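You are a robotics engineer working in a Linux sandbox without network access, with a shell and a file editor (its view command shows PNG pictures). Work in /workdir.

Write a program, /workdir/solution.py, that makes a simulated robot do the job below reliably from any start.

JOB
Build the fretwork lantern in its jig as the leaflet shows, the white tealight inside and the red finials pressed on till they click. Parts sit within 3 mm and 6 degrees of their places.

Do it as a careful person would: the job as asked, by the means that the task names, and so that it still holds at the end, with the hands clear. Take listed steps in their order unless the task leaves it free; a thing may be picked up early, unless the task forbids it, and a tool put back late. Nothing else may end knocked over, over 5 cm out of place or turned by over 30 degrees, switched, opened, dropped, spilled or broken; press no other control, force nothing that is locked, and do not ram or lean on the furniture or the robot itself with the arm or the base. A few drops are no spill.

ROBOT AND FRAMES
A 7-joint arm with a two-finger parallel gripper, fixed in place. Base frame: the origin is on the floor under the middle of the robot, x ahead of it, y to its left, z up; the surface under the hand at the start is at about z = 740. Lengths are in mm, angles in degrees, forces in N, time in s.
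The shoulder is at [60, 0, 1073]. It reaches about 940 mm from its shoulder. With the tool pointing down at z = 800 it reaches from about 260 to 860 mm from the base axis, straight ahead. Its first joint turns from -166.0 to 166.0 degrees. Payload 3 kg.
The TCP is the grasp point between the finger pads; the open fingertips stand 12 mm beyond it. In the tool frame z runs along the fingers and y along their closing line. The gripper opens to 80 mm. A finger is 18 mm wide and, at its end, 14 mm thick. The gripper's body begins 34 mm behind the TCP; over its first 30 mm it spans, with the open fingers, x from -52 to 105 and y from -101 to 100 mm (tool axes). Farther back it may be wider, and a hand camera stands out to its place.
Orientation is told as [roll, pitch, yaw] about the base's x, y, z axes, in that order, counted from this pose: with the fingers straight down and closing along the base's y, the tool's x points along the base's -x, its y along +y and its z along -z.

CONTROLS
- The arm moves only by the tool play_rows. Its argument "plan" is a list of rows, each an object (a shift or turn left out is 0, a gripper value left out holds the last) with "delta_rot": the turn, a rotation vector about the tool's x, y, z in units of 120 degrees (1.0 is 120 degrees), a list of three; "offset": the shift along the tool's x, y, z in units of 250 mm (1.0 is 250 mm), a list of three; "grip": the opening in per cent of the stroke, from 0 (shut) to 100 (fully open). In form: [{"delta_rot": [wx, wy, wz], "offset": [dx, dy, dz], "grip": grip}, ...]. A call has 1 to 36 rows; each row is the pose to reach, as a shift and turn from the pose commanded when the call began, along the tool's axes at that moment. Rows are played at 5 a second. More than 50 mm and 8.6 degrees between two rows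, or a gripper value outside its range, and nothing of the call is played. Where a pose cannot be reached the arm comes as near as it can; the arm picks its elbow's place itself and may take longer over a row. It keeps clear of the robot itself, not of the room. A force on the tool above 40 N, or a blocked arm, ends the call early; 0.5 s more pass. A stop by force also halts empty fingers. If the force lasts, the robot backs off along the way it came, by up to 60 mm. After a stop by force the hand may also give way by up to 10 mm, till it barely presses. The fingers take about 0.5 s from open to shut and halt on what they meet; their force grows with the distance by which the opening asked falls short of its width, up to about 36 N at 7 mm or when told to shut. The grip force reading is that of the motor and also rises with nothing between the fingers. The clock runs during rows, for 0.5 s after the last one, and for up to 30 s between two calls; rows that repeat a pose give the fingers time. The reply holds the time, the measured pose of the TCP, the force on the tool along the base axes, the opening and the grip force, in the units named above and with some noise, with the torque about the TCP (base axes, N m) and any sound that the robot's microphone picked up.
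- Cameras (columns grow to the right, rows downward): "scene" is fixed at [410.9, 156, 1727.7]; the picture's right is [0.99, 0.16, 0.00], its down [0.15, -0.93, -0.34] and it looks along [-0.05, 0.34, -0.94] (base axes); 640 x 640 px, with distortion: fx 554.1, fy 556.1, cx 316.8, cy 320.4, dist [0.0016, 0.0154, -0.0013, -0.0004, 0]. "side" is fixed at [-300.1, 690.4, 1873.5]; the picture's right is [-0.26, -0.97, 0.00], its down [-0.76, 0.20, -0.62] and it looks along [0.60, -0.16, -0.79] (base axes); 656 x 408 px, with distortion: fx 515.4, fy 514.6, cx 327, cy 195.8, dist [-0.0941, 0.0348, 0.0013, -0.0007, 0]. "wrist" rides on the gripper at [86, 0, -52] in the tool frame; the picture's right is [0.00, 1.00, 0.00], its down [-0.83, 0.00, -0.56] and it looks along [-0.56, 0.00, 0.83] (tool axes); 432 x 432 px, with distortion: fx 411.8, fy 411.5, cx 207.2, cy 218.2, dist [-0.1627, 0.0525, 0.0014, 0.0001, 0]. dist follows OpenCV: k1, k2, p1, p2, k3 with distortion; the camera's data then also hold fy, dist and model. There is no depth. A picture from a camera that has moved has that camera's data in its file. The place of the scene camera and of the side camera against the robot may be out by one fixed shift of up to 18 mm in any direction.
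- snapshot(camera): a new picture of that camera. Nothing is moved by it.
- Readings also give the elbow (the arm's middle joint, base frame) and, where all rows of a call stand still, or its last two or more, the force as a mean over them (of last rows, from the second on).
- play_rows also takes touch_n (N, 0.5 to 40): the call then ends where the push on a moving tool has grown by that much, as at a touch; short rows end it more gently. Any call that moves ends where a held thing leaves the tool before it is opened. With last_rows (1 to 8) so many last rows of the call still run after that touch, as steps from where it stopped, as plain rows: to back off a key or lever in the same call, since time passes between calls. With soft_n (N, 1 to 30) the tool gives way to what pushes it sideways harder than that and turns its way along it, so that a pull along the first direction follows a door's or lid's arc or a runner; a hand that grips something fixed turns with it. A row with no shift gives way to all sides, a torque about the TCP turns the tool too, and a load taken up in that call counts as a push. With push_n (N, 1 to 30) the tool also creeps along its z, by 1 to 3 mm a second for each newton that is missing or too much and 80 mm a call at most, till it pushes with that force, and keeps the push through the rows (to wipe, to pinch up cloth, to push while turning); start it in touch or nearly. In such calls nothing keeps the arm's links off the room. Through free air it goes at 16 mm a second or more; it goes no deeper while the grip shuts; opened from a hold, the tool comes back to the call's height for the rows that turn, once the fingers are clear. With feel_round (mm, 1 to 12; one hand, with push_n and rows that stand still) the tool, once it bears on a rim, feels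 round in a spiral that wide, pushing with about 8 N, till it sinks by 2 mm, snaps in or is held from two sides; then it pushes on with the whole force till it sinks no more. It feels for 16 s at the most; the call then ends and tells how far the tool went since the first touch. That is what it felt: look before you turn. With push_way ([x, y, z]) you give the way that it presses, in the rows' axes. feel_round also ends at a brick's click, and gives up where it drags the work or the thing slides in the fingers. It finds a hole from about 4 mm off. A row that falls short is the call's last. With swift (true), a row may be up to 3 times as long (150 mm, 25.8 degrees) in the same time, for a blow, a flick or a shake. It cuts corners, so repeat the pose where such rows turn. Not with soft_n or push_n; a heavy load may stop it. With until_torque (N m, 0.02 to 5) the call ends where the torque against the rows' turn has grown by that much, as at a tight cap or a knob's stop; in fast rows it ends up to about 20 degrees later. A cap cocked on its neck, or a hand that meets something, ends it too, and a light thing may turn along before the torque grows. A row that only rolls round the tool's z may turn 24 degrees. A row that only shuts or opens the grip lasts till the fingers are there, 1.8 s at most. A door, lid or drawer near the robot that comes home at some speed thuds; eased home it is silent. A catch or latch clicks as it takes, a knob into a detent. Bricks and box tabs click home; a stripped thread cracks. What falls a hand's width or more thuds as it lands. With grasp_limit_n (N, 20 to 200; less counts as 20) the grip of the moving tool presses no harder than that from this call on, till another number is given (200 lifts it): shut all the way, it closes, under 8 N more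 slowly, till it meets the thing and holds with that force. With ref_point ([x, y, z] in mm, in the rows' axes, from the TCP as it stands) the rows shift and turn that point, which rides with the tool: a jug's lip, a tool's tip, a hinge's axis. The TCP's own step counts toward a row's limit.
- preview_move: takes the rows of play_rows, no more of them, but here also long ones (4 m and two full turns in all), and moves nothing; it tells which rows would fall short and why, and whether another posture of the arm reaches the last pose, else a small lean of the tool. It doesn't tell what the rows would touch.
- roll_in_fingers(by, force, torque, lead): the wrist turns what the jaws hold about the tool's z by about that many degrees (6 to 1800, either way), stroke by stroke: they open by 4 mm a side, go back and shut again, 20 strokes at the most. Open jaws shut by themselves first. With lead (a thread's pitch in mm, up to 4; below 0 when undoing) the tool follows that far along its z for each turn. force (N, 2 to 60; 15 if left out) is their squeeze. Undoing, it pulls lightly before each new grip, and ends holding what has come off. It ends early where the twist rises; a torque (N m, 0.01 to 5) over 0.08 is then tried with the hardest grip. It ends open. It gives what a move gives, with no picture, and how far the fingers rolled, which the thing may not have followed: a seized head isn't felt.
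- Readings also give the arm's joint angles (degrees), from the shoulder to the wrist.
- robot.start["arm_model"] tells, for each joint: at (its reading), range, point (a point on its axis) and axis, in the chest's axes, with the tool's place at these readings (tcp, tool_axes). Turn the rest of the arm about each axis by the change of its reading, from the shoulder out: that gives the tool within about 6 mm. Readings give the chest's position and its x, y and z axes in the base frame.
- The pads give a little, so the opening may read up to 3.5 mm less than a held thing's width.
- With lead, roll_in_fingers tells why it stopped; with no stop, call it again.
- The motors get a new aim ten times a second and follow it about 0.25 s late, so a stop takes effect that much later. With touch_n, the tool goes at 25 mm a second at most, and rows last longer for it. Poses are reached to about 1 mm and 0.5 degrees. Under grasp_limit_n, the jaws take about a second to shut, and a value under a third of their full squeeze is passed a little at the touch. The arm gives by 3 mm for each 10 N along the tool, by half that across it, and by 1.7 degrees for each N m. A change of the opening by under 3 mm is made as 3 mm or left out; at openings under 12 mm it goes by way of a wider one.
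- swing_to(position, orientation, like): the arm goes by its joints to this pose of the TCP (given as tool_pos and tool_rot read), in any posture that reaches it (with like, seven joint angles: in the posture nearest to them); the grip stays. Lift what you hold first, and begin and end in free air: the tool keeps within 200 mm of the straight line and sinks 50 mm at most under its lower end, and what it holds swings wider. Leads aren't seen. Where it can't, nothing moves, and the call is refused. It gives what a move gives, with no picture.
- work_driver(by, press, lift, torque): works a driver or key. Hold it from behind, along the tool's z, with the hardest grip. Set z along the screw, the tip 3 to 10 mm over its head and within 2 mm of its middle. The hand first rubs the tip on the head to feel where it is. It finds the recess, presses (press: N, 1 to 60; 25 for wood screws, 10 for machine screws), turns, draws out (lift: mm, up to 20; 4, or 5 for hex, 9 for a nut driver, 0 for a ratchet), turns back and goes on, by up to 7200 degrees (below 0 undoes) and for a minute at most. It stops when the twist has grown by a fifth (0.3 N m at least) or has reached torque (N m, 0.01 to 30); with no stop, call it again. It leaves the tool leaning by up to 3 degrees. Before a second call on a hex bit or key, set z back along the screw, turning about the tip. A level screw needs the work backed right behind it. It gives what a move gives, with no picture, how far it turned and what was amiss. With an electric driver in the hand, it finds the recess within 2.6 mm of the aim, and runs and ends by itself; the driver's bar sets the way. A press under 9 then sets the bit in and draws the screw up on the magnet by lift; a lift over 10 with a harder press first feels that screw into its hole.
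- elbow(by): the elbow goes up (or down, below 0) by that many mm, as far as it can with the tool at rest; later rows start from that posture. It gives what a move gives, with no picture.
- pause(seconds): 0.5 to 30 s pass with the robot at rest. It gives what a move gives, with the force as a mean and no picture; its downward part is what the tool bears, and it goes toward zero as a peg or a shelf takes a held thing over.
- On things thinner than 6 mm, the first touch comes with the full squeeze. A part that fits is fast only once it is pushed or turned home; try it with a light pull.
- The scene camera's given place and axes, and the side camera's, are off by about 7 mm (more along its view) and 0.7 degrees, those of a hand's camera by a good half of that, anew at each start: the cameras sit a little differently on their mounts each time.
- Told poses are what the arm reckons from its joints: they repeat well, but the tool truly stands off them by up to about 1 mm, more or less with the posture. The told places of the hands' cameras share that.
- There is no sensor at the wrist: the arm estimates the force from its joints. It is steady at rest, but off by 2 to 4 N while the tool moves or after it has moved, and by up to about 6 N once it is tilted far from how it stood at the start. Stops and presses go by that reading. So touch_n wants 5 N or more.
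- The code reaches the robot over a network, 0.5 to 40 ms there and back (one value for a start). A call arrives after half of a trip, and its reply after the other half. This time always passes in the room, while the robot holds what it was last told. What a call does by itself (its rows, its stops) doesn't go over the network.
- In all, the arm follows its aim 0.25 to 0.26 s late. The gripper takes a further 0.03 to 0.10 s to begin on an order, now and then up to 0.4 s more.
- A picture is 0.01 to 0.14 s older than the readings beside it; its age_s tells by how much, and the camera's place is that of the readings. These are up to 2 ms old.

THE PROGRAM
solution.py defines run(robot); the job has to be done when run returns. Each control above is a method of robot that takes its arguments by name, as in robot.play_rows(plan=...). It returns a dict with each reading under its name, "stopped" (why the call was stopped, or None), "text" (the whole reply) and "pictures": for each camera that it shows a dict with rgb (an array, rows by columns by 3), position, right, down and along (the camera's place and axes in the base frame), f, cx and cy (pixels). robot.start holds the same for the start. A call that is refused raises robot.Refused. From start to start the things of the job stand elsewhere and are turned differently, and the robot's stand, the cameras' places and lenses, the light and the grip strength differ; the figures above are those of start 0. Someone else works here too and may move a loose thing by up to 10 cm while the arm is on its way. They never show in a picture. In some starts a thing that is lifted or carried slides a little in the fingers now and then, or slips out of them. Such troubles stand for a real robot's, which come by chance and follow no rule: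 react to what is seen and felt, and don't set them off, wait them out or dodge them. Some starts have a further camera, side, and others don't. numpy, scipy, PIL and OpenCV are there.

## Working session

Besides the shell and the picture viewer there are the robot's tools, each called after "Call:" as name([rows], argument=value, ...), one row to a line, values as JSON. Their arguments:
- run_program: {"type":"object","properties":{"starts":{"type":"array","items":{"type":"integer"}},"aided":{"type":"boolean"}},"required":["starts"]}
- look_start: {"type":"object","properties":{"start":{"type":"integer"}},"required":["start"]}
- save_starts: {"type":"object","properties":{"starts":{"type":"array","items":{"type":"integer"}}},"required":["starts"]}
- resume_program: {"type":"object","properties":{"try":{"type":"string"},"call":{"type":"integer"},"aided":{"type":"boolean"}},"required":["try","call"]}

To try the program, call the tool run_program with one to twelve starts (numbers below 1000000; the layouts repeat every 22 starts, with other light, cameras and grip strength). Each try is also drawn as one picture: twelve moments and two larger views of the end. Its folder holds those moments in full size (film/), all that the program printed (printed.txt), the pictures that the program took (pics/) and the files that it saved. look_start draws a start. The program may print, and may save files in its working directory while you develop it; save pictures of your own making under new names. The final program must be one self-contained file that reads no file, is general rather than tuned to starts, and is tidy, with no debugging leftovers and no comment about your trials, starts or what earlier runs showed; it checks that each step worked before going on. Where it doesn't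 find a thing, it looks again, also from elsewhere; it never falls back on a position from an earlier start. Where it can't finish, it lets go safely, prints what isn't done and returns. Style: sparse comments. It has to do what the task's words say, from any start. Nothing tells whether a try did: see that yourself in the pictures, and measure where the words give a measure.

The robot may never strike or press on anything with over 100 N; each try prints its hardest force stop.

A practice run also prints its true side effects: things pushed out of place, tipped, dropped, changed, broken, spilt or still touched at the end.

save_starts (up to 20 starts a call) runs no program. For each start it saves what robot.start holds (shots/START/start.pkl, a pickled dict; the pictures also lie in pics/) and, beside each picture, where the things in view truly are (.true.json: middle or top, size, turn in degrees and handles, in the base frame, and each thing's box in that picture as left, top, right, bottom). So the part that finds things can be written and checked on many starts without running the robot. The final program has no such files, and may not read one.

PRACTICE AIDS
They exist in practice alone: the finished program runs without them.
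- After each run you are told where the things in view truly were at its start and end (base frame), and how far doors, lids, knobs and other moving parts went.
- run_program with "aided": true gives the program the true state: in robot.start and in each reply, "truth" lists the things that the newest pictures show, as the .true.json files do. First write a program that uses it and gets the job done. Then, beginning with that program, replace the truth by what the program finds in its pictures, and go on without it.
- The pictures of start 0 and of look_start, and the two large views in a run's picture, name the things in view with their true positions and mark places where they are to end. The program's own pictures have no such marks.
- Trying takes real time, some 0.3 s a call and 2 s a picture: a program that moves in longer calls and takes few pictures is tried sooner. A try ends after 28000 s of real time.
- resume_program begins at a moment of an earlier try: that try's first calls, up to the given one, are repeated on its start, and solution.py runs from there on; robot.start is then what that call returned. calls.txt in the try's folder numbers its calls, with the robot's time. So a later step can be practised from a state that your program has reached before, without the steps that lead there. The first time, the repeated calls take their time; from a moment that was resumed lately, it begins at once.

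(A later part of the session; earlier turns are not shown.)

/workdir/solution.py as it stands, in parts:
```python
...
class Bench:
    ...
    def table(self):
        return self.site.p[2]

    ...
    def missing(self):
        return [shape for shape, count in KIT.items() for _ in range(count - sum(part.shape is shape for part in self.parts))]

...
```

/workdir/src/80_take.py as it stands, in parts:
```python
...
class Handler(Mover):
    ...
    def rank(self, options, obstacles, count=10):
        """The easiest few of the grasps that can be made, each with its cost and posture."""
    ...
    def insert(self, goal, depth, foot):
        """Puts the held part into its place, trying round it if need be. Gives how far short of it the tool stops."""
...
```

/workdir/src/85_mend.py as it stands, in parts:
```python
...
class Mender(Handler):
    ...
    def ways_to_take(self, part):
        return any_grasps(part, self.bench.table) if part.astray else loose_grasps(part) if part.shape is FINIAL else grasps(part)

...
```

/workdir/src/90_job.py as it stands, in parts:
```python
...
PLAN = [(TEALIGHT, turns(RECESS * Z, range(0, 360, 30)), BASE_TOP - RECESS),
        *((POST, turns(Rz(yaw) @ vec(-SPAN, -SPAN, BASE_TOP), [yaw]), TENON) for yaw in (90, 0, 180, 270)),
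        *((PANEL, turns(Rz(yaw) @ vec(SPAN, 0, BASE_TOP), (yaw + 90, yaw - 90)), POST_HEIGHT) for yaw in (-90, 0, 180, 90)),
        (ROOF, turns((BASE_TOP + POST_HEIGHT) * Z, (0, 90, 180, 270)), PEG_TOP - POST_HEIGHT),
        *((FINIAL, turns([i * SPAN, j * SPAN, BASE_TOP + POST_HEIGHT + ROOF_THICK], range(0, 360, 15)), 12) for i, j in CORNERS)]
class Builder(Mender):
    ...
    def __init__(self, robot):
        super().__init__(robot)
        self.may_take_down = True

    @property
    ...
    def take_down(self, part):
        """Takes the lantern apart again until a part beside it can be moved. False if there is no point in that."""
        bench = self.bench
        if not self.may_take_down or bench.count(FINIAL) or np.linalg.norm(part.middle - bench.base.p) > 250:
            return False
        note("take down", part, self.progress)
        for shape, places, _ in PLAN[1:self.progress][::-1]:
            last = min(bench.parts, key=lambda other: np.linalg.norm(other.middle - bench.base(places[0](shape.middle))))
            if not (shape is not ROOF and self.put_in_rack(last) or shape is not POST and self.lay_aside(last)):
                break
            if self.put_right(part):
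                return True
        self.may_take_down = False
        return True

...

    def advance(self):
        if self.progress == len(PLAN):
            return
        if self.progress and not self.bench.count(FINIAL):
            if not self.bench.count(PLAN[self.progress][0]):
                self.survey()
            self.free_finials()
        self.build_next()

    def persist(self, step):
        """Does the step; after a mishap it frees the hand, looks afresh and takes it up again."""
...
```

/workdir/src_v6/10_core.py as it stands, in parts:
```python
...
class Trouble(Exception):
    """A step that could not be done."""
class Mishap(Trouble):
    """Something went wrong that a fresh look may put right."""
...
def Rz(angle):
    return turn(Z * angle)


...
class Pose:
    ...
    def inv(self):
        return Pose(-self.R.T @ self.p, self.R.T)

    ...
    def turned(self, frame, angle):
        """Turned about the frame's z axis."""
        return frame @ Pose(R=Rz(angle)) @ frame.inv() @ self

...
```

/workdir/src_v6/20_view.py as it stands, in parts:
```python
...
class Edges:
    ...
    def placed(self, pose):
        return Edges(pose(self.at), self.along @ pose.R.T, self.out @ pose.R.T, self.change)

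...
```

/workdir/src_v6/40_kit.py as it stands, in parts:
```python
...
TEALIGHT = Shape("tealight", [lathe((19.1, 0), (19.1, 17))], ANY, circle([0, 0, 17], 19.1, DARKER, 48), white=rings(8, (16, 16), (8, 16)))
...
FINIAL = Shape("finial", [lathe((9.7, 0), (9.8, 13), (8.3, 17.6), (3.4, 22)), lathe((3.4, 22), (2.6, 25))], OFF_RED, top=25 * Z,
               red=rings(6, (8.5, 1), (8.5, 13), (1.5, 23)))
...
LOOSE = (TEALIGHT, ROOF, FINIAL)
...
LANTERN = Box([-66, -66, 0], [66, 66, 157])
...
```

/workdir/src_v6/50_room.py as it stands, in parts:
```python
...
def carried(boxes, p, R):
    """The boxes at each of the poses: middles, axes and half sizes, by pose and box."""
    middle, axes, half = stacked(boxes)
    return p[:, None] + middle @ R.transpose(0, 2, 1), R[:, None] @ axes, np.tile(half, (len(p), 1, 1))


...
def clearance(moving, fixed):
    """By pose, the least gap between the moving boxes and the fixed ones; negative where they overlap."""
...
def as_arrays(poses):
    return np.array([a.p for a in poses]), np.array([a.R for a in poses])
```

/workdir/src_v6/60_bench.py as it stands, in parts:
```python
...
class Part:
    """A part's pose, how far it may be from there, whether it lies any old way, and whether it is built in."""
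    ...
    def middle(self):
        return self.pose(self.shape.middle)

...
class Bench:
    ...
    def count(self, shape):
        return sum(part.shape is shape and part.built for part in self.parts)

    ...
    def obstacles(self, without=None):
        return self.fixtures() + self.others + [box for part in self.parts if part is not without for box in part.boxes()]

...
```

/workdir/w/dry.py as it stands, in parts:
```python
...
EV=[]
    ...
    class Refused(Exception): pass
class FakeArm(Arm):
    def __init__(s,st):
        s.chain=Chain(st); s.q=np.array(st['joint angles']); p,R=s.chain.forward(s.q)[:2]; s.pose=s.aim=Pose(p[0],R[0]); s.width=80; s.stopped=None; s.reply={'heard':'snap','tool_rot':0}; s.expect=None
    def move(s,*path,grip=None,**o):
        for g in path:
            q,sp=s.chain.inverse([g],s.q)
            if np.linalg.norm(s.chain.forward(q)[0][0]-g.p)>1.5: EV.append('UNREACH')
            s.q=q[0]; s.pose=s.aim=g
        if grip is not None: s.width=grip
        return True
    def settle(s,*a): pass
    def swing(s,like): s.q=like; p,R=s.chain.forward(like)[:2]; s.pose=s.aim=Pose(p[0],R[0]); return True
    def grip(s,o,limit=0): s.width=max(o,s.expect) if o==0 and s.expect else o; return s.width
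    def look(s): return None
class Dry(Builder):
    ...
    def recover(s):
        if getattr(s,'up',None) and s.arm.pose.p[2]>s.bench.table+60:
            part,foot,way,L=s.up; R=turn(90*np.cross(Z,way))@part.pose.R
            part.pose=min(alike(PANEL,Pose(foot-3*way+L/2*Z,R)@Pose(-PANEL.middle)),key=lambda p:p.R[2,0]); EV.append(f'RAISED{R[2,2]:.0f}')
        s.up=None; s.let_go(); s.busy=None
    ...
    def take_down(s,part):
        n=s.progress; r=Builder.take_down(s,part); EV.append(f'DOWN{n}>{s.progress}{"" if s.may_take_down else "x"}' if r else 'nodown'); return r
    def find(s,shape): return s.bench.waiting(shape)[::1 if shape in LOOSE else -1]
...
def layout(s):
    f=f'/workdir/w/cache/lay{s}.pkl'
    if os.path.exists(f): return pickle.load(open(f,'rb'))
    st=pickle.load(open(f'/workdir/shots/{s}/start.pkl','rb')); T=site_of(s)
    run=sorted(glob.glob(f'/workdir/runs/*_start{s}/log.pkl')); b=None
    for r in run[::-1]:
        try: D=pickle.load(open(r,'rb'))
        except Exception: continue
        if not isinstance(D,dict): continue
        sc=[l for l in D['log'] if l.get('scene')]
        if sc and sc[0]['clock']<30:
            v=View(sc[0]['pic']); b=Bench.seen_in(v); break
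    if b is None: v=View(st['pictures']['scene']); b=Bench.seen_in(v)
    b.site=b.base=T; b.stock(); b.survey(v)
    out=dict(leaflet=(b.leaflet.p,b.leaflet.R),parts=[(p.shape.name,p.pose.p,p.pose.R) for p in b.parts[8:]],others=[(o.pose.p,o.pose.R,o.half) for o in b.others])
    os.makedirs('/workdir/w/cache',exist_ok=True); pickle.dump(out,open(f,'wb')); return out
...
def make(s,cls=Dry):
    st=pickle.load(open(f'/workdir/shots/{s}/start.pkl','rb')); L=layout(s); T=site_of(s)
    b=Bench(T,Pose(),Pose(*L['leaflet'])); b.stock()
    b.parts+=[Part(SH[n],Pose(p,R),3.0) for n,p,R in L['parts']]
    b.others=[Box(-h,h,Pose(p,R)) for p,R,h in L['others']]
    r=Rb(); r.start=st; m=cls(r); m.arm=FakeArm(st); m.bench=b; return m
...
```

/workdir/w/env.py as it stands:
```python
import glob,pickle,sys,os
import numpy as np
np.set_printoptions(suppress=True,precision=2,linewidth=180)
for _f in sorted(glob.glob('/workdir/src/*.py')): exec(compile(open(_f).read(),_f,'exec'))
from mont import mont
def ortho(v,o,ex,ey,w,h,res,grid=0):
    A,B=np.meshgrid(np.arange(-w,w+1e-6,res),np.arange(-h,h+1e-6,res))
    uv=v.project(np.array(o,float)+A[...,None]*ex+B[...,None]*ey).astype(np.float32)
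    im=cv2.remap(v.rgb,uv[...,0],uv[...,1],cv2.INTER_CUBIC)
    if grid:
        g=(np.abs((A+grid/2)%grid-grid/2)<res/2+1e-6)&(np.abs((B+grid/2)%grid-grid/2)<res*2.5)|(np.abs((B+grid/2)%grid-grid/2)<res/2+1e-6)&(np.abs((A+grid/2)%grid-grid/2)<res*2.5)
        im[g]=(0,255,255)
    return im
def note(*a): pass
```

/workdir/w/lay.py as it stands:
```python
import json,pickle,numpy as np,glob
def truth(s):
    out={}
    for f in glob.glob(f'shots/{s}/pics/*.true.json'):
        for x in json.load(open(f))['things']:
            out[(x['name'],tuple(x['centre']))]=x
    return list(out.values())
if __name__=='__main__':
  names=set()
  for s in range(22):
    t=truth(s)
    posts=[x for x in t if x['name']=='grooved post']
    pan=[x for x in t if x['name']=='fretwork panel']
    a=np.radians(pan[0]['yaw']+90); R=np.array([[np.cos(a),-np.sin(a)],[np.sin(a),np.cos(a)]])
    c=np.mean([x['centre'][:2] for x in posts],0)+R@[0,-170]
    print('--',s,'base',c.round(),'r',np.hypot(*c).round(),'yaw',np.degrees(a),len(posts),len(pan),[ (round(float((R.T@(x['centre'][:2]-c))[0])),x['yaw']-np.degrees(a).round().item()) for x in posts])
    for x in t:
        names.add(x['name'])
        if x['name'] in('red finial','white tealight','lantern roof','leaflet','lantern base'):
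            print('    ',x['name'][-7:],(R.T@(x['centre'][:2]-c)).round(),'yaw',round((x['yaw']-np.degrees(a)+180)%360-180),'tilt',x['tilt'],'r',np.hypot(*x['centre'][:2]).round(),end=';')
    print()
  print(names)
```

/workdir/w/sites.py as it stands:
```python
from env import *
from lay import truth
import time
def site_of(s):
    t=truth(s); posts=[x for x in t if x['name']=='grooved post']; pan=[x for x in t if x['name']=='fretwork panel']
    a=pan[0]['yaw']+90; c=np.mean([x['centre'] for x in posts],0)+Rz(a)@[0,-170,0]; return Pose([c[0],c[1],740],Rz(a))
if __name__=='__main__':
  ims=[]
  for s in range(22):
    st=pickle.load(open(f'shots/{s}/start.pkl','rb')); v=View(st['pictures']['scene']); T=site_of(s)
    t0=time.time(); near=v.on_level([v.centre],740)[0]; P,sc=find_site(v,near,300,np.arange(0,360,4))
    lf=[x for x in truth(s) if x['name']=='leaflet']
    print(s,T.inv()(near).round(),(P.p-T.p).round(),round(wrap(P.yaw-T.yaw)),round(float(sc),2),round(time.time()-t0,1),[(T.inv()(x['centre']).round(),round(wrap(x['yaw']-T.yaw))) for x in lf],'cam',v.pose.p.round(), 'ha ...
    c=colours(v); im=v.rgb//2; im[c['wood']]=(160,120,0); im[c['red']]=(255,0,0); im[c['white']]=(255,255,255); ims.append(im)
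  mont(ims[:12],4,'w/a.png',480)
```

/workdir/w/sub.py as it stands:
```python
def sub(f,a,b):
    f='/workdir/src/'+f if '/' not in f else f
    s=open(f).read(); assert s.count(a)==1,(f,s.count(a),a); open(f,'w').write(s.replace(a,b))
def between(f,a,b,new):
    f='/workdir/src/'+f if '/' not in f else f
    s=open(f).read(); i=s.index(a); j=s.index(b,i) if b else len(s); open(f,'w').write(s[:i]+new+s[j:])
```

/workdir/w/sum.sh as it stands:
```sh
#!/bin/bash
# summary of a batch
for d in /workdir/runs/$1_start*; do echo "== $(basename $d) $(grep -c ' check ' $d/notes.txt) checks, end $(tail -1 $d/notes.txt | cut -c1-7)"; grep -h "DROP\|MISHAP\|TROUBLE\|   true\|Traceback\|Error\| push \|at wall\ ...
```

Call:
run_program(starts=[19,21,0,5,14,10], aided=true)

```text
start 19: the program ran to its end; ended at 716 s after 539 calls; force stops 0; side effects: none; picture: runs/034_start19/film.png
truly, at the start (base frame, mm): white tealight middle [697.0, 468.0, 748.0], turned -148.0 degrees; lantern roof middle [396.0, 355.0, 755.0], turned 93.0 degrees; grooved post middle [298.0, 595.0, 815.0], turned -45.0 degrees; fretwork panel middle [213.0, 680.0, 794.0], turned -45.0 degrees; grooved post middle [337.0, 634.0, 815.0], turned 45.0 degrees; fretwork panel middle [252.0, 719.0, 794.0], turned -45.0 degrees; grooved post middle [377.0, 674.0, 815.0], turned 45.0 degrees; fretwork panel middle [292.0, 759.0, 794.0], turned -45.0 degrees; grooved post middle [416.0, 713.0, 815.0], turned -45.0 degrees; fretwork panel middle [332.0, 798.0, 794.0], turned -45.0 degrees; red finial middle [605.0, 484.0, 750.0], turned 174.0 degrees; red finial middle [488.0, 699.0, 750.0], turned 10.0 degrees; red finial middle [587.0, 577.0, 750.0], turned 93.0 degrees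; red finial middle [586.0, 266.0, 750.0], turned -124.0 degrees
truly, at the end (base frame, mm): white tealight middle [477.0, 534.0, 763.0], turned -125.0 degrees; lantern roof middle [477.0, 534.0, 877.0], turned 135.0 degrees; grooved post middle [409.0, 535.0, 814.0], turned -46.0 degrees; fretwork panel middle [444.0, 569.0, 812.0], turned -136.0 degrees; grooved post middle [478.0, 602.0, 814.0], turned -135.0 degrees; fretwork panel middle [444.0, 500.0, 812.0], turned -45.0 degrees; grooved post middle [477.0, 466.0, 814.0], turned 44.0 degrees; fretwork panel middle [512.0, 567.0, 812.0], turned -46.0 degrees; grooved post middle [545.0, 534.0, 814.0], turned 135.0 degrees; fretwork panel middle [511.0, 501.0, 812.0], turned 45.0 degrees; red finial middle [410.0, 535.0, 885.0], turned -159.0 degrees; red finial middle [477.0, 466.0, 885.0], turned -43.0 degrees; red finial middle [478.0, 602.0, 885.0], turned -163.0 degrees; red finial middle [545.0, 534.0, 885.0], turned -47.0 degrees
clock 716.2 real 433 MB 233

start 21: the program ran to its end; ended at 1310 s after 1061 calls; force stops 0; side effects: none; picture: runs/034_start21/film.png
truly, at the start (base frame, mm): white tealight middle [284.0, -530.0, 748.0], turned 150.0 degrees; lantern roof middle [332.0, -683.0, 755.0], turned -124.0 degrees; grooved post middle [489.0, -333.0, 815.0], turned -135.0 degrees; fretwork panel middle [573.0, -248.0, 794.0], turned -135.0 degrees; grooved post middle [528.0, -373.0, 815.0], turned -45.0 degrees; fretwork panel middle [613.0, -288.0, 794.0], turned -135.0 degrees; grooved post middle [568.0, -412.0, 815.0], turned -45.0 degrees; fretwork panel middle [653.0, -327.0, 794.0], turned -135.0 degrees; grooved post middle [607.0, -452.0,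 815.0], turned -135.0 degrees; fretwork panel middle [692.0, -367.0, 794.0], turned -135.0 degrees; red finial middle [133.0, -769.0, 750.0], turned 18.0 degrees; red finial middle [222.0, -638.0, 750.0], turned 12.0 degrees; red finial middle [182.0, -524.0, 750.0], turned 138.0 degrees; red finial middle [250.0, -811.0, 750.0], turned 56.0 degrees; lantern base middle [428.0, -513.0, 751.0], turned -135.0 degrees; leaflet middle [662.0, -637.0, 873.0], turned -138.0 degrees
truly, at the end (base frame, mm): white tealight middle [427.0, -512.0, 763.0], turned 156.0 degrees; lantern roof middle [428.0, -513.0, 877.0], turned -134.0 degrees; grooved post middle [427.0, -445.0, 815.0], turned -134.0 degrees; fretwork panel middle [462.0, -479.0, 812.0], turned 135.0 degrees; grooved post middle [496.0, -512.0, 814.0], turned 137.0 degrees; fretwork panel middle [394.0, -479.0, 812.0], turned -134.0 degrees; grooved post middle [360.0, -514.0, 814.0], turned -44.0 degrees; fretwork panel middle [462.0, -547.0, 812.0], turned -135.0 degrees; grooved post middle [428.0, -581.0, 814.0], turned 46.0 degrees; fretwork panel middle [394.0, -548.0, 812.0], turned 135.0 degrees; red finial middle [496.0, -512.0, 885.0], turned 76.0 degrees; red finial middle [427.0, -445.0, 885.0], turned 125.0 degrees; red finial middle [360.0, -514.0, 885.0], turned -168.0 degrees; red finial middle [428.0, -581.0, 885.0], turned -137.0 degrees
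clock 1310.2 real 784 MB 369

start 0: the program ran to its end; ended at 1379 s after 1080 calls; force stops 0; side effects: none; picture: runs/034_start0/film.png
truly, at the start (base frame, mm): white tealight middle [694.0, 299.0, 748.0], turned 72.0 degrees; lantern roof middle [386.0, 349.0, 755.0], turned -155.0 degrees; grooved post middle [298.0, 595.0, 815.0], turned -45.0 degrees; fretwork panel middle [213.0, 680.0, 794.0], turned -45.0 degrees; grooved post middle [337.0, 634.0, 815.0], turned 45.0 degrees; fretwork panel middle [252.0, 719.0, 794.0], turned -45.0 degrees; grooved post middle [377.0, 674.0, 815.0], turned 45.0 degrees; fretwork panel middle [292.0, 759.0, 794.0], turned -45.0 degrees; grooved post middle [416.0, 713.0, 815.0], turned -45.0 degrees; fretwork panel middle [332.0, 798.0, 794.0], turned -45.0 degrees; red finial middle [506.0, 663.0, 750.0], turned -91.0 degrees; red finial middle [727.0, 419.0, 750.0], turned -39.0 degrees; red finial middle [694.0, 491.0, 750.0], turned 142.0 degrees; red finial middle [746.0, 456.0, 750.0], turned 116.0 degrees
truly, at the end (base frame, mm): white tealight middle [477.0, 534.0, 763.0], turned 97.0 degrees; lantern roof middle [477.0, 533.0, 877.0], turned -135.0 degrees; grooved post middle [409.0, 533.0, 814.0], turned -45.0 degrees; fretwork panel middle [443.0, 568.0, 812.0], turned -135.0 degrees; grooved post middle [477.0, 601.0, 814.0], turned -135.0 degrees; fretwork panel middle [443.0, 500.0, 812.0], turned -45.0 degrees; grooved post middle [477.0, 466.0, 814.0], turned 45.0 degrees; fretwork panel middle [511.0, 568.0, 812.0], turned -45.0 degrees; grooved post middle [545.0, 534.0, 814.0], turned 135.0 degrees; fretwork panel middle [512.0, 500.0, 812.0], turned 45.0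 degrees; red finial middle [477.0, 466.0, 885.0], turned -13.0 degrees; red finial middle [477.0, 601.0, 885.0], turned 162.0 degrees; red finial middle [545.0, 534.0, 885.0], turned -22.0 degrees; red finial middle [409.0, 533.0, 885.0], turned 108.0 degrees
clock 1378.8 real 801 MB 391

start 5: the program ran to its end; ended at 1224 s after 1030 calls; force stops 0; side effects: none; picture: runs/034_start5/film.png
truly, at the start (base frame, mm): white tealight middle [699.0, -334.0, 748.0], turned -98.0 degrees; lantern roof middle [512.0, 23.0, 755.0], turned 29.0 degrees; grooved post middle [631.0, 160.0, 815.0], turned -90.0 degrees; fretwork panel middle [631.0, 280.0, 794.0], turned -90.0 degrees; grooved post middle [687.0, 160.0, 815.0], turned 0.0 degrees; fretwork panel middle [687.0, 280.0, 794.0], turned -90.0 degrees; grooved post middle [743.0, 160.0, 815.0], turned 0.0 degrees; fretwork panel middle [743.0, 280.0, 794.0], turned -90.0 degrees; grooved post middle [799.0, 160.0, 815.0], turned -90.0 degrees; fretwork panel middle [799.0, 280.0, 794.0], turned -90.0 degrees; red finial middle [804.0, -240.0, 750.0], turned 24.0 degrees; red finial middle [822.0, 102.0, 750.0], turned 177.0 degrees; red finial middle [690.0, -111.0, 750.0], turned -10.0 degrees; red finial middle [889.0, -279.0, 750.0], turned -57.0 degrees
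truly, at the end (base frame, mm): white tealight middle [715.0, -10.0, 763.0], turned -86.0 degrees; lantern roof middle [715.0, -11.0, 877.0], turned 0.0 degrees; grooved post middle [667.0, 38.0, 814.0], turned -89.0 degrees; fretwork panel middle [716.0, 38.0, 812.0], turned -180.0 degrees; grooved post middle [763.0, 38.0, 814.0], turned -180.0 degrees; fretwork panel middle [667.0, -10.0, 812.0], turned -90.0 degrees; grooved post middle [667.0, -59.0, 814.0], turned 0.0 degrees; fretwork panel middle [763.0, -10.0, 812.0], turned -90.0 degrees; grooved post middle [763.0, -58.0, 814.0], turned 90.0 degrees; fretwork panel middle [716.0, -58.0, 812.0], turned -180.0 degrees; red finial middle [667.0, 38.0, 885.0], turned 104.0 degrees; red finial middle [667.0, -59.0, 885.0], turned -166.0 degrees; red finial middle [763.0, -58.0, 885.0], turned -73.0 degrees; red finial middle [763.0, 38.0, 885.0], turned -178.0 degrees
clock 1223.7 real 692 MB 314

start 14: the program ran to its end; ended at 1201 s after 984 calls; force stops 0; side effects: none; picture: runs/034_start14/film.png
truly, at the start (base frame, mm): white tealight middle [654.0, -201.0, 748.0], turned 60.0 degrees; lantern roof middle [510.0, -214.0, 755.0], turned 60.0 degrees; grooved post middle [581.0, 160.0, 815.0], turned -90.0 degrees; fretwork panel middle [581.0, 280.0, 794.0], turned -90.0 degrees; grooved post middle [637.0, 160.0, 815.0], turned 0.0 degrees; fretwork panel middle [637.0, 280.0, 794.0], turned -90.0 degrees; grooved post middle [693.0, 160.0, 815.0], turned 0.0 degrees; fretwork panel middle [693.0, 280.0, 794.0], turned -90.0 degrees; grooved post middle [749.0, 160.0, 815.0], turned -90.0 degrees; fretwork panel middle [749.0, 280.0, 794.0], turned -90.0 degrees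; red finial middle [810.0, -414.0, 750.0], turned 155.0 degrees; red finial middle [890.0, -135.0, 750.0], turned -96.0 degrees; red finial middle [533.0, 64.0, 750.0], turned -172.0 degrees; red finial middle [820.0, -298.0, 750.0], turned 112.0 degrees; lantern base middle [665.0, -10.0, 751.0], turned -90.0 degrees
truly, at the end (base frame, mm): white tealight middle [665.0, -10.0, 763.0], turned 83.0 degrees; lantern roof middle [665.0, -9.0, 877.0], turned 90.0 degrees; grooved post middle [618.0, 39.0, 815.0], turned -90.0 degrees; fretwork panel middle [666.0, 38.0, 812.0], turned 180.0 degrees; grooved post middle [714.0, 39.0, 814.0], turned -180.0 degrees; fretwork panel middle [617.0, -9.0, 812.0], turned -90.0 degrees; grooved post middle [618.0, -57.0, 814.0], turned 0.0 degrees; fretwork panel middle [713.0, -10.0, 812.0], turned -90.0 degrees; grooved post middle [713.0, -57.0, 815.0], turned 90.0 degrees; fretwork panel middle [666.0, -57.0, 812.0], turned 180.0 degrees; red finial middle [713.0, -57.0, 885.0], turned -72.0 degrees; red finial middle [618.0, -57.0, 885.0], turned -104.0 degrees; red finial middle [618.0, 39.0, 885.0], turned 122.0 degrees; red finial middle [714.0, 39.0, 885.0], turned 108.0 degrees
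clock 1200.7 real 672 MB 298

start 10: the program ran to its end; ended at 1233 s after 1019 calls; force stops 0; side effects: none; picture: runs/034_start10/film.png
truly, at the start (base frame, mm): white tealight middle [782.0, -217.0, 748.0], turned 121.0 degrees; lantern roof middle [438.0, -166.0, 755.0], turned 178.0 degrees; grooved post middle [581.0, 110.0, 815.0], turned -90.0 degrees; fretwork panel middle [581.0, 230.0, 794.0], turned -90.0 degrees; grooved post middle [637.0, 110.0, 815.0], turned 0.0 degrees; fretwork panel middle [637.0, 230.0, 794.0], turned -90.0 degrees; grooved post middle [693.0, 110.0, 815.0], turned 0.0 degrees; fretwork panel middle [693.0, 230.0, 794.0], turned -90.0 degrees; grooved post middle [749.0, 110.0, 815.0], turned -90.0 degrees; fretwork panel middle [749.0, 230.0, 794.0], turned -90.0 degrees; red finial middle [604.0, -175.0, 750.0], turned 29.0 degrees; red finial middle [764.0, 44.0, 750.0], turned 178.0 degrees; red finial middle [563.0, -375.0, 750.0], turned 77.0 degrees; red finial middle [551.0, -211.0, 750.0], turned 137.0 degrees
truly, at the end (base frame, mm): white tealight middle [664.0, -60.0, 763.0], turned 139.0 degrees; lantern roof middle [665.0, -59.0, 877.0], turned -180.0 degrees; grooved post middle [617.0, -12.0, 815.0], turned -90.0 degrees; fretwork panel middle [666.0, -12.0, 812.0], turned 180.0 degrees; grooved post middle [713.0, -12.0, 814.0], turned 180.0 degrees; fretwork panel middle [617.0, -59.0, 812.0], turned -90.0 degrees; grooved post middle [617.0, -108.0, 814.0], turned 0.0 degrees; fretwork panel middle [713.0, -60.0, 812.0], turned -90.0 degrees; grooved post middle [713.0, -108.0, 815.0], turned 90.0 degrees; fretwork panel middle [665.0, -108.0, 812.0], turned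 180.0 degrees; red finial middle [713.0, -108.0, 885.0], turned -75.0 degrees; red finial middle [617.0, -12.0, 885.0], turned 124.0 degrees; red finial middle [617.0, -108.0, 885.0], turned -89.0 degrees; red finial middle [713.0, -12.0, 885.0], turned 124.0 degrees
clock 1232.9 real 703 MB 296
```

```bash
cd /workdir && ./mk final; w/sum.sh 034; grep -h "TAKEN\|take down" runs/034*/notes.txt | cut -c1-60; grep -n -A12 "take down" runs/034_start19/notes.txt | cut -c1-200; grep -c . runs/034_start19/notes.txt; grep -h ">>" runs/034*/notes.txt | grep -v "snap\|click" | cut -c1-170 | head
```

```text
1672 solution.py
== 034_start0 23 checks, end 1373.9 
 273.1 #52 REFUSED [ 65.2 62.3 -0.6 33.7 24. 73.9 104.9] [ 47.48 56.7 0.15 36.35 0.99 109.|1176.3 #213 MISHAP the finial slipped in the fingers| true red finial [ 132. -246. 10.] 90 172|1236.6 #220 push finial [ 162.56 -250.36 15.59] [-186.3 25.23 0. ] [ 0. 20. -143.]| true red finial [ -42. -226. 10.] 90 173|

== 034_start10 23 checks, end 1227.7 

== 034_start14 23 checks, end 1195.4 
1007.3 #193 REFUSED [-14.7 -2.9 -0.1 149.6 48.5 56.3 39.4] [ -19.71 13.79 2.37 128.51 70.3|

== 034_start19 14 checks, end  711.5 
 333.9 #56 REFUSED [ 65.1 62.2 -0.3 34. 23.5 72.8 104.4] [ 47.37 56. 0.14 37.47 0.96 108.9|

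== 034_start21 23 checks, end 1305.1 
 693.1 #141 MISHAP the post slipped in the fingers| true grooved post [ 83. 171. 75.] 0 -89|1088.2 #214 MISHAP the finial sits askew in the fingers| true red finial [ -24. -382. 10.] 90 -31|

== 034_start5 23 checks, end 1218.4 
1007.9 #195 REFUSED [-14.1 6.5 0.6 139.8 77.7 32.4 57. ] [ -9.14 15.42 1.36 126.8 99.96 28|1050.2 #201 MISHAP the finial is not where it was|

 449.4 #80 take down finial 10 z 968.2 F [-0.6 -1.6 -0.4] 
TAKEN DOWN to 1
 397.3 #78 take down finial 10 z 951.4 F [-1.1 -0.7  0.3] 
TAKEN DOWN to 1
 451.2 #85 take down finial 10 z 948.9 F [ 1.8  1.3 -0.5] 
TAKEN DOWN to 1
 142.8 #25 take down finial 1 z 819.6 F [-0.2 -2.  -0.9] 
TAKEN DOWN to 10
 377.7 #78 take down finial 10 z 951.5 F [-2.1 -1.  -2.7] 
TAKEN DOWN to 1
 467.6 #87 take down finial 10 z 949.1 F [-1.9  0.4 -0.3] 
TAKEN DOWN to 1
23: 142.8 #25 take down finial 1 z 819.6 F [-0.2 -2.  -0.9] 
24- 168.4 #26 spot post 0.88 moved [0.22 0.19 0.  ] 0.2 site [ 84.27 170.11  22.  ] ('true', array([-1.2 , -0.25,  2.67]))
25- 174.4 #26 grip post 19.6 F 35.1 [-0.3 -0.8  2. ] err [ 0.19  0.43 -0.57 -0.16  0.05  0.38] rot [   0.    0. -135.] q [  62.   66.    4.   45.   -4.   69. -160.]
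26- 174.4 #27 look post w 19.6 [-1.3 -1.2 41.9] 1
27- 175.5 #28 look post w 19.6 [-0.4 -0.5 42.2] 1
28- 181.1 #29 look post w 19.6 [ 0.1  0.6 42.5] 1
29- 187.3 #29 lowered post [-0.32  0.21  0.24] z 856.8 F [-1.5 -1.1  4.2] 
30- 187.3 #30 look post w 19.6 [-0.5  0.7 41.8] 1
31- 190.2 #31 check post 0.58 [ 0.28 -0.87  0.2 ]
32- 190.2 #31 shut in finial [123.47 108.49   9.8 ] z 921.1 F [-0.4 -0.1  0.6] 
33- 197.6 #32 spot finial 0.90 moved [-1.61  0.16 -0.  ] 7.4 site [116.27 118.85   9.8 ] ('true', array([ 0.97,  0.14, -0.13]))
34- 205.2 #32 grip finial 25.2 F 35.2 [ 0.4 -1.6  0.4] err [-0.31  0.25  0.47 -0.14 -0.14  0.12] rot [  7. -12.  46.] q [57. 72.  2. 54.  4. 41.  7.]
35- 205.2 #33 look finial w 25.2 [ 2.  -1.2  8. ] 91
152
1176.3    >> stopped in row 3: the held thing left the tool; the commanded pose is now the measured one {} None z 794.7 F [-0.3 -0.7  0.3] w 0.0
```

```bash
cd /workdir && cat > /tmp/ed.py <<'E'
import sys; sys.path.insert(0,'/workdir/w')
from sub import *
sub('90_job.py','''        self.may_take_down = True
''','''        self.hopeless = []
''')
sub('90_job.py','''        if not self.may_take_down or bench.count(FINIAL) or np''','''        if self.progress < 2 or bench.count(FINIAL) or part in self.hopeless or np''')
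sub('90_job.py','''        self.may_take_down = False
''','''        self.hopeless.append(part)
''')
sub('/workdir/w/dry.py','"" if s.may_take_down else "x"','"x" if part in s.hopeless else ""')
sub('/workdir/w/sites.py','''def site_of(s):
''','''def site_of(s):
    if s==19: return Pose([477.5,534,740],Rz(45))
''')
E
python3 /tmp/ed.py; cat > w/mc.py <<'E'
from dry import *
import copy
class Mv(Dry):
    pending=None
    def apply(s):
        if s.pending:
            part,pose=s.pending; s.pending=None
            s.bench.parts=[p for p in s.bench.parts if p is not part]+[Part(part.shape,pose,3.0)]
    def survey(s,side=1,tidy=True): Dry.survey(s,side); s.apply()
    def spot(s,part,view):
        if s.pending and s.pending[0] is part: s.apply(); raise Mishap('moved')
        part.slack=0.5
def snap(m):
    m2=copy.copy(m); m2.arm=copy.copy(m.arm); m2.bench=copy.copy(m.bench); m2.bench.parts=[copy.copy(p) for p in m.bench.parts]; m2.tried=[]; m2.hopeless=[]; return m2
rng=np.random.default_rng(int(sys.argv[2])); N=int(sys.argv[3])
for s in eval(sys.argv[1]):
    m=make(s,Mv); S=[]; EV.clear(); t0=time.time()
    try:
        while m.progress<14: S.append(snap(m)); m.advance()
    except Trouble as e: print(s,'BASE FAIL',e,EV); continue
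    print(s,'base',' '.join(e for e in EV if 'NO]' not in e),round(time.time()-t0),flush=True)
    n=hard=bad=0
    while n<N:
        k=rng.integers(len(S)); m=snap(S[k]); b=m.bench
        L=[p for p in b.parts if p.shape in LOOSE and not p.built]; part=L[rng.integers(len(L))]
        d=Rz(rng.uniform(0,360))@X*rng.uniform(40,100)
        pose=part.pose.turned(Pose(part.middle),rng.uniform(-40,40))+d
        if clearance(carried(part.shape.boxes,*as_arrays([pose])),b.obstacles(part))[0]<8: continue
        n+=1; new=Part(part.shape,pose,3.0)
        later=b.obstacles(part)+([LANTERN.placed(b.base)] if part.shape is not TEALIGHT else [])
        if any(c<25 for c,*_ in m.rank(m.ways_to_take(new),later)): continue
        hard+=1; m.pending=(part,pose); EV.clear(); r='ok'
        try:
            for _ in range(40): m.persist(m.advance)
        except Trouble as e: r='FAIL '+str(e); bad+=1
        ev=[e for e in EV if 'NO]' not in e and e!='nodown']
        if r!='ok' or any('DOWN' in e or 'push' in e or 'UNRE' in e for e in ev): print('  ',k,part.shape.name,b.site.inv()(new.middle).round()[:2],'r',round(np.hypot(*new.middle[:2])),r,' '.join(ev)[:150],flush=True)
    print(s,'n',n,'hard',hard,'bad',bad,round(time.time()-t0),flush=True)
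E
cd w; (OMP_NUM_THREADS=1 python3 mc.py "range(0,11)" 1 20 > mc1.txt 2>&1 &); OMP_NUM_THREADS=1 timeout 570 python3 mc.py "[11]" 2 20 > mc0.txt 2>&1; (OMP_NUM_THREADS=1 python3 mc.py "range(12,22)" 2 20 > mc2.txt 2>&1 &) ; cat mc0.txt mc1.txt
```

```text
Traceback (most recent call last):
  File "/workdir/w/mc.py", line 17, in <module>
    m=make(s,Mv); S=[]; EV.clear(); t0=time.time()
  File "/workdir/w/dry.py", line 83, in make
    st=pickle.load(open(f'/workdir/shots/{s}/start.pkl','rb')); L=layout(s); T=site_of(s)
                                                                               ~~~~~~~^^^
  File "/workdir/w/sites.py", line 7, in site_of
    a=pan[0]['yaw']+90; c=np.mean([x['centre'] for x in posts],0)+Rz(a)@[0,-170,0]; return Pose([c[0],c[1],740],Rz(a))
      ~~~^^^
IndexError: list index out of range
Traceback (most recent call last):
  File "/workdir/w/mc.py", line 17, in <module>
    m=make(s,Mv); S=[]; EV.clear(); t0=time.time()
  File "/workdir/w/dry.py", line 83, in make
    st=pickle.load(open(f'/workdir/shots/{s}/start.pkl','rb')); L=layout(s); T=site_of(s)
                                                                               ~~~~~~~^^^
  File "/workdir/w/sites.py", line 7, in site_of
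    a=pan[0]['yaw']+90; c=np.mean([x['centre'] for x in posts],0)+Rz(a)@[0,-170,0]; return Pose([c[0],c[1],740],Rz(a))
      ~~~^^^
IndexError: list index out of range
```

```bash
cd /workdir; pkill -f mc.py; (OMP_NUM_THREADS=1 python3 w/mc.py "range(0,11)" 1 20 > w/mc1.txt 2>&1 &); (OMP_NUM_THREADS=1 python3 w/mc.py "range(11,22)" 2 20 > w/mc2.txt 2>&1 &) ; sleep 560; cat w/mc1.txt w/mc2.txt
```

```text
0 base [1fi(112,71) c5] [11fi(124,-189) c17] [12fi(95,-261) c10] [13fi(136,-252) c10] 25
Traceback (most recent call last):
  File "/workdir/src/90_job.py", line 124, in persist
    return step()
  File "/workdir/src/90_job.py", line 116, in advance
    self.build_next()
    ~~~~~~~~~~~~~~~^^
  File "/workdir/src/90_job.py", line 103, in build_next
    moved.append(next(filter(self.lay_aside, near), None) or next(filter(self.make_room, near), None))
                 ~~~~^^^^^^^^^^^^^^^^^^^^^^^^^^^^^^^^^^^^
  File "/workdir/w/dry.py", line 34, in lay_aside
    xy=s.bench.site.inv()(part.middle); r=Builder.lay_aside(s,part)
                                          ~~~~~~~~~~~~~~~~~^^^^^^^^
  File "/workdir/src/85_mend.py", line 93, in lay_aside
    plan = self.pick(part, self.ways_to_take, [laid[i].pose for i in np.argsort(cost)[:16] if np.isfinite(cost[i])])
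  File "/workdir/src/80_take.py", line 83, in pick
    self.spot(part, arm.look())
    ~~~~~~~~~^^^^^^^^^^^^^^^^^^
  File "/workdir/w/mc.py", line 11, in spot
    if s.pending and s.pending[0] is part: s.apply(); raise Mishap('moved')
                                                      ^^^^^^^^^^^^^^^^^^^^^
env.Mishap: moved

During handling of the above exception, another exception occurred:

Traceback (most recent call last):
  File "/workdir/w/mc.py", line 34, in <module>
    for _ in range(40): m.persist(m.advance)
                        ~~~~~~~~~^^^^^^^^^^^
  File "/workdir/src/90_job.py", line 125, in persist
    except (Mishap, self.arm.robot.Refused) as mishap:
                    ^^^^^^^^^^^^^^
AttributeError: 'FakeArm' object has no attribute 'robot'
11 base  28
11 n 20 hard 1 bad 0 41
12 base [1fi(234,-265) c34] [11fi(-122,41) c9] [12fi(88,-115) c4] [13fi(97,-232) c0] 32
Traceback (most recent call last):
  File "/workdir/src/90_job.py", line 124, in persist
    return step()
  File "/workdir/src/90_job.py", line 116, in advance
    self.build_next()
    ~~~~~~~~~~~~~~~^^
  File "/workdir/src/90_job.py", line 106, in build_next
    raise Mishap(f"no {shape.name} can be taken")
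env.Mishap: no finial can be taken

During handling of the above exception, another exception occurred:

Traceback (most recent call last):
  File "/workdir/w/mc.py", line 34, in <module>
    for _ in range(40): m.persist(m.advance)
                        ~~~~~~~~~^^^^^^^^^^^
  File "/workdir/src/90_job.py", line 125, in persist
    except (Mishap, self.arm.robot.Refused) as mishap:
                    ^^^^^^^^^^^^^^
AttributeError: 'FakeArm' object has no attribute 'robot'
```

```bash
cd /workdir; sed -i 's/^class FakeArm(Arm):/class FakeArm(Arm):\n    robot=Rb/' w/dry.py
python3 - <<'E'
import sys; sys.path.insert(0,'/workdir/w')
from sub import *
sub('/workdir/w/mc.py',"def snap(m):","""    def persist(s,step):
        for a in range(3):
            try: return step()
            except Mishap as e: last=e; s.recover()
        raise Trouble(last)
def snap(m):""")
E
(OMP_NUM_THREADS=1 python3 w/mc.py "range(0,11)" 1 20 > w/mc1.txt 2>&1 &); (OMP_NUM_THREADS=1 python3 w/mc.py "range(11,22)" 2 20 > w/mc2.txt 2>&1 &) ; sleep 570; cat w/mc1.txt w/mc2.txt | cut -c1-220
```

```text
0 base [1fi(112,71) c5] [11fi(124,-189) c17] [12fi(95,-261) c10] [13fi(136,-252) c10] 35
   13 finial [ 232. -230.] r 966 FAIL no finial can be taken 
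   10 finial [ 198. -289.] r 946 FAIL no finial can be taken [11fi(124,-189) c17] [12fi(95,-261) c0]
   13 finial [ 224. -239.] r 960 FAIL no finial can be taken 
   10 finial [ 217. -216.] r 948 FAIL no finial can be taken [11fi(124,-189) c17] [12fi(95,-261) c0]
0 n 20 hard 8 bad 4 241
1 base [13fi(-142,98) c4] 33
1 n 20 hard 0 bad 0 36
2 base [1fi(-107,76) c2] [13fi(93,-260) c2] 23
2 n 20 hard 0 bad 0 26
3 base [1fi(-19,-100) c20] [13fi(-145,-78) c5] 21
   2 finial [ 254. -365.] r 959 FAIL no finial can be taken [12fi(-145,-78) c5]
11 base  24
11 n 20 hard 1 bad 0 41
12 base [1fi(234,-265) c34] [11fi(-122,41) c9] [12fi(88,-115) c4] [13fi(97,-232) c0] 36
   0 finial [ 222. -318.] r 946 FAIL no finial can be taken [10fi(-122,41) c9] [11fi(88,-115) c4] [12fi(97,-232) c0]
12 n 20 hard 3 bad 1 240
13 base [1fi(222,-215) c27] [13fi(-102,-93) c10] 31
13 n 20 hard 0 bad 0 34
14 base [1fi(227,-124) c30] [1fi(147,-406) c18] [13fi(-131,74) c2] 37
   1 finial [ 227. -395.] r 980 FAIL no finial can be taken [1fi(227,-124) c30] [12fi(-131,74) c2]
```

```bash
cd /workdir; sleep 575; cat w/mc1.txt w/mc2.txt | grep -v base | tail -n +1 | cut -c1-160 | awk '!/r 9[4-9][0-9] FAIL|r 10[0-9][0-9] FAIL/'
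```

```text
0 n 20 hard 8 bad 4 241
1 n 20 hard 0 bad 0 36
2 n 20 hard 0 bad 0 26
3 n 20 hard 5 bad 2 366
   13 finial [ 88. -78.] r 815 FAIL no finial can be taken 
4 n 20 hard 3 bad 2 198
   4 finial [ 179. -267.] r 936 FAIL no finial can be taken 
5 n 20 hard 1 bad 1 126
6 n 20 hard 1 bad 0 43
7 n 20 hard 0 bad 0 41
8 n 20 hard 0 bad 0 38
9 n 20 hard 0 bad 0 35
11 n 20 hard 1 bad 0 41
12 n 20 hard 3 bad 1 240
13 n 20 hard 0 bad 0 34
14 n 20 hard 3 bad 1 262
15 n 20 hard 3 bad 0 86
16 n 20 hard 3 bad 0 78
17 n 20 hard 3 bad 0 109
18 n 20 hard 1 bad 1 94
19 n 20 hard 0 bad 0 39
20 n 20 hard 1 bad 0 75
21 n 20 hard 1 bad 0 59
```

```bash
cd /workdir; pkill -f mc.py; grep -h "FAIL" w/mc1.txt w/mc2.txt | awk '{for(i=1;i<=NF;i++) if($i=="r") printf "%s ", $(i+1)}'; echo; python3 - <<'E'
import sys; sys.path.insert(0,'/workdir/w')
from sub import *
sub('90_job.py','''            if not self.bench.count(PLAN[self.progress][0]):
                self.survey()
''','''            if not self.bench.count(PLAN[self.progress][0]):
                self.survey(tidy=not self.bench.missing())
''')
sub('90_job.py','''    def advance(self):
''','''    def advance(self):
        """Builds in one more part. Each stage begins with a look at the whole table."""
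''')
E
./mk final; sed -n '/^def turns/,$p' solution.py | sed -n '52,140p'
```

```text
966 946 960 948 959 967 815 970 936 946 980 974 
1673 solution.py
        for y in (0, 250):
            if not bench.waiting(shape):
                bench.parts += filter(None, [self.look_for(shape, bench.site([0, y, 0]), self.survey(tidy=False))])
        if not bench.waiting(shape):
            raise Trouble(f"a {shape.name} is nowhere to be seen")
        return bench.waiting(shape)[::1 if shape in LOOSE else -1]

    def take_down(self, part):
        """Takes the lantern apart again until a part beside it can be moved. False if there is no point in that."""
        bench = self.bench
        if self.progress < 2 or bench.count(FINIAL) or part in self.hopeless or np.linalg.norm(part.middle - bench.base.p) > 250:
            return False
        for shape, places, _ in PLAN[1:self.progress][::-1]:
            last = min(bench.parts, key=lambda other: np.linalg.norm(other.middle - bench.base(places[0](shape.middle))))
            if not (shape is not ROOF and self.put_in_rack(last) or shape is not POST and self.lay_aside(last)):
                break
            if self.put_right(part):
                return True
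        self.hopeless.append(part)
        return True

    def shut_in(self, effort):
        """The finials that could not be taken with that effort once the lantern stands."""
        later = self.bench.fixtures() + self.bench.others + [LANTERN.placed(self.bench.base)]
        return [part for part in self.bench.waiting(FINIAL) if not any(cost < effort for cost, *_ in self.rank(loose_grasps(part), later))]

    def free_finials(self):
        for part in self.shut_in(25):
            self.lay_aside(part)
        for _ in range(4):
            if not any(self.put_right(part) or self.take_down(part) for part in self.shut_in(np.inf)):
                break

    def build_next(self):
        """Builds in the part that is due; first it sees to those gone astray, and makes room where none can be taken."""
        moved = []
        for _ in range(24):
            shape, places, depth = PLAN[self.progress]
            parts = self.find(shape)
            if any(self.put_right(part) for part in self.bench.parts if part.astray):
                continue
            if any(self.build_in(part, [self.bench.base @ place for place in places], depth) for part in parts if not part.astray):
                return
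            near = [other for kind in LOOSE[::-1] for other in self.bench.waiting(kind)
                    if other not in moved and any(np.linalg.norm(other.middle - part.middle) < 130 for part in parts)]
            moved.append(next(filter(self.lay_aside, near), None) or next(filter(self.make_room, near), None))
            if not moved[-1] and not any(self.take_down(part) or self.jog(part) for part in parts if part.astray):
                self.find_again(parts[0], parts[0].middle)
                raise Mishap(f"no {shape.name} can be taken")
        raise Trouble(f"no {shape.name} can be brought to where it can be taken")

    def advance(self):
        """Builds in one more part. Each stage begins with a look at the whole table."""
        if self.progress == len(PLAN):
            return
        if self.progress and not self.bench.count(FINIAL):
            if not self.bench.count(PLAN[self.progress][0]):
                self.survey(tidy=not self.bench.missing())
            self.free_finials()
        self.build_next()

    def persist(self, step):
        """Does the step; after a mishap it frees the hand, looks afresh and takes it up again."""
        for attempt in range(12):
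            try:
                if attempt:
                    self.recover()
                return step()
            except (Mishap, self.arm.robot.Refused) as mishap:
                last = mishap
        raise Trouble(last)

    def build(self):
        self.persist(self.begin)
        for _ in range(4 * len(PLAN)):
            self.persist(self.advance)
        if self.progress < len(PLAN):
            raise Trouble("the work does not get on")


def run(robot):
    builder = Builder(robot)
    try:
        builder.build()
    except Exception as trouble:
        print(f"Stopped: {trouble}. Not built in: {', '.join(shape.name for shape, *_ in PLAN[builder.progress:])}.")
    for finish in (builder.let_go, builder.stand_aside):
            finish()
```

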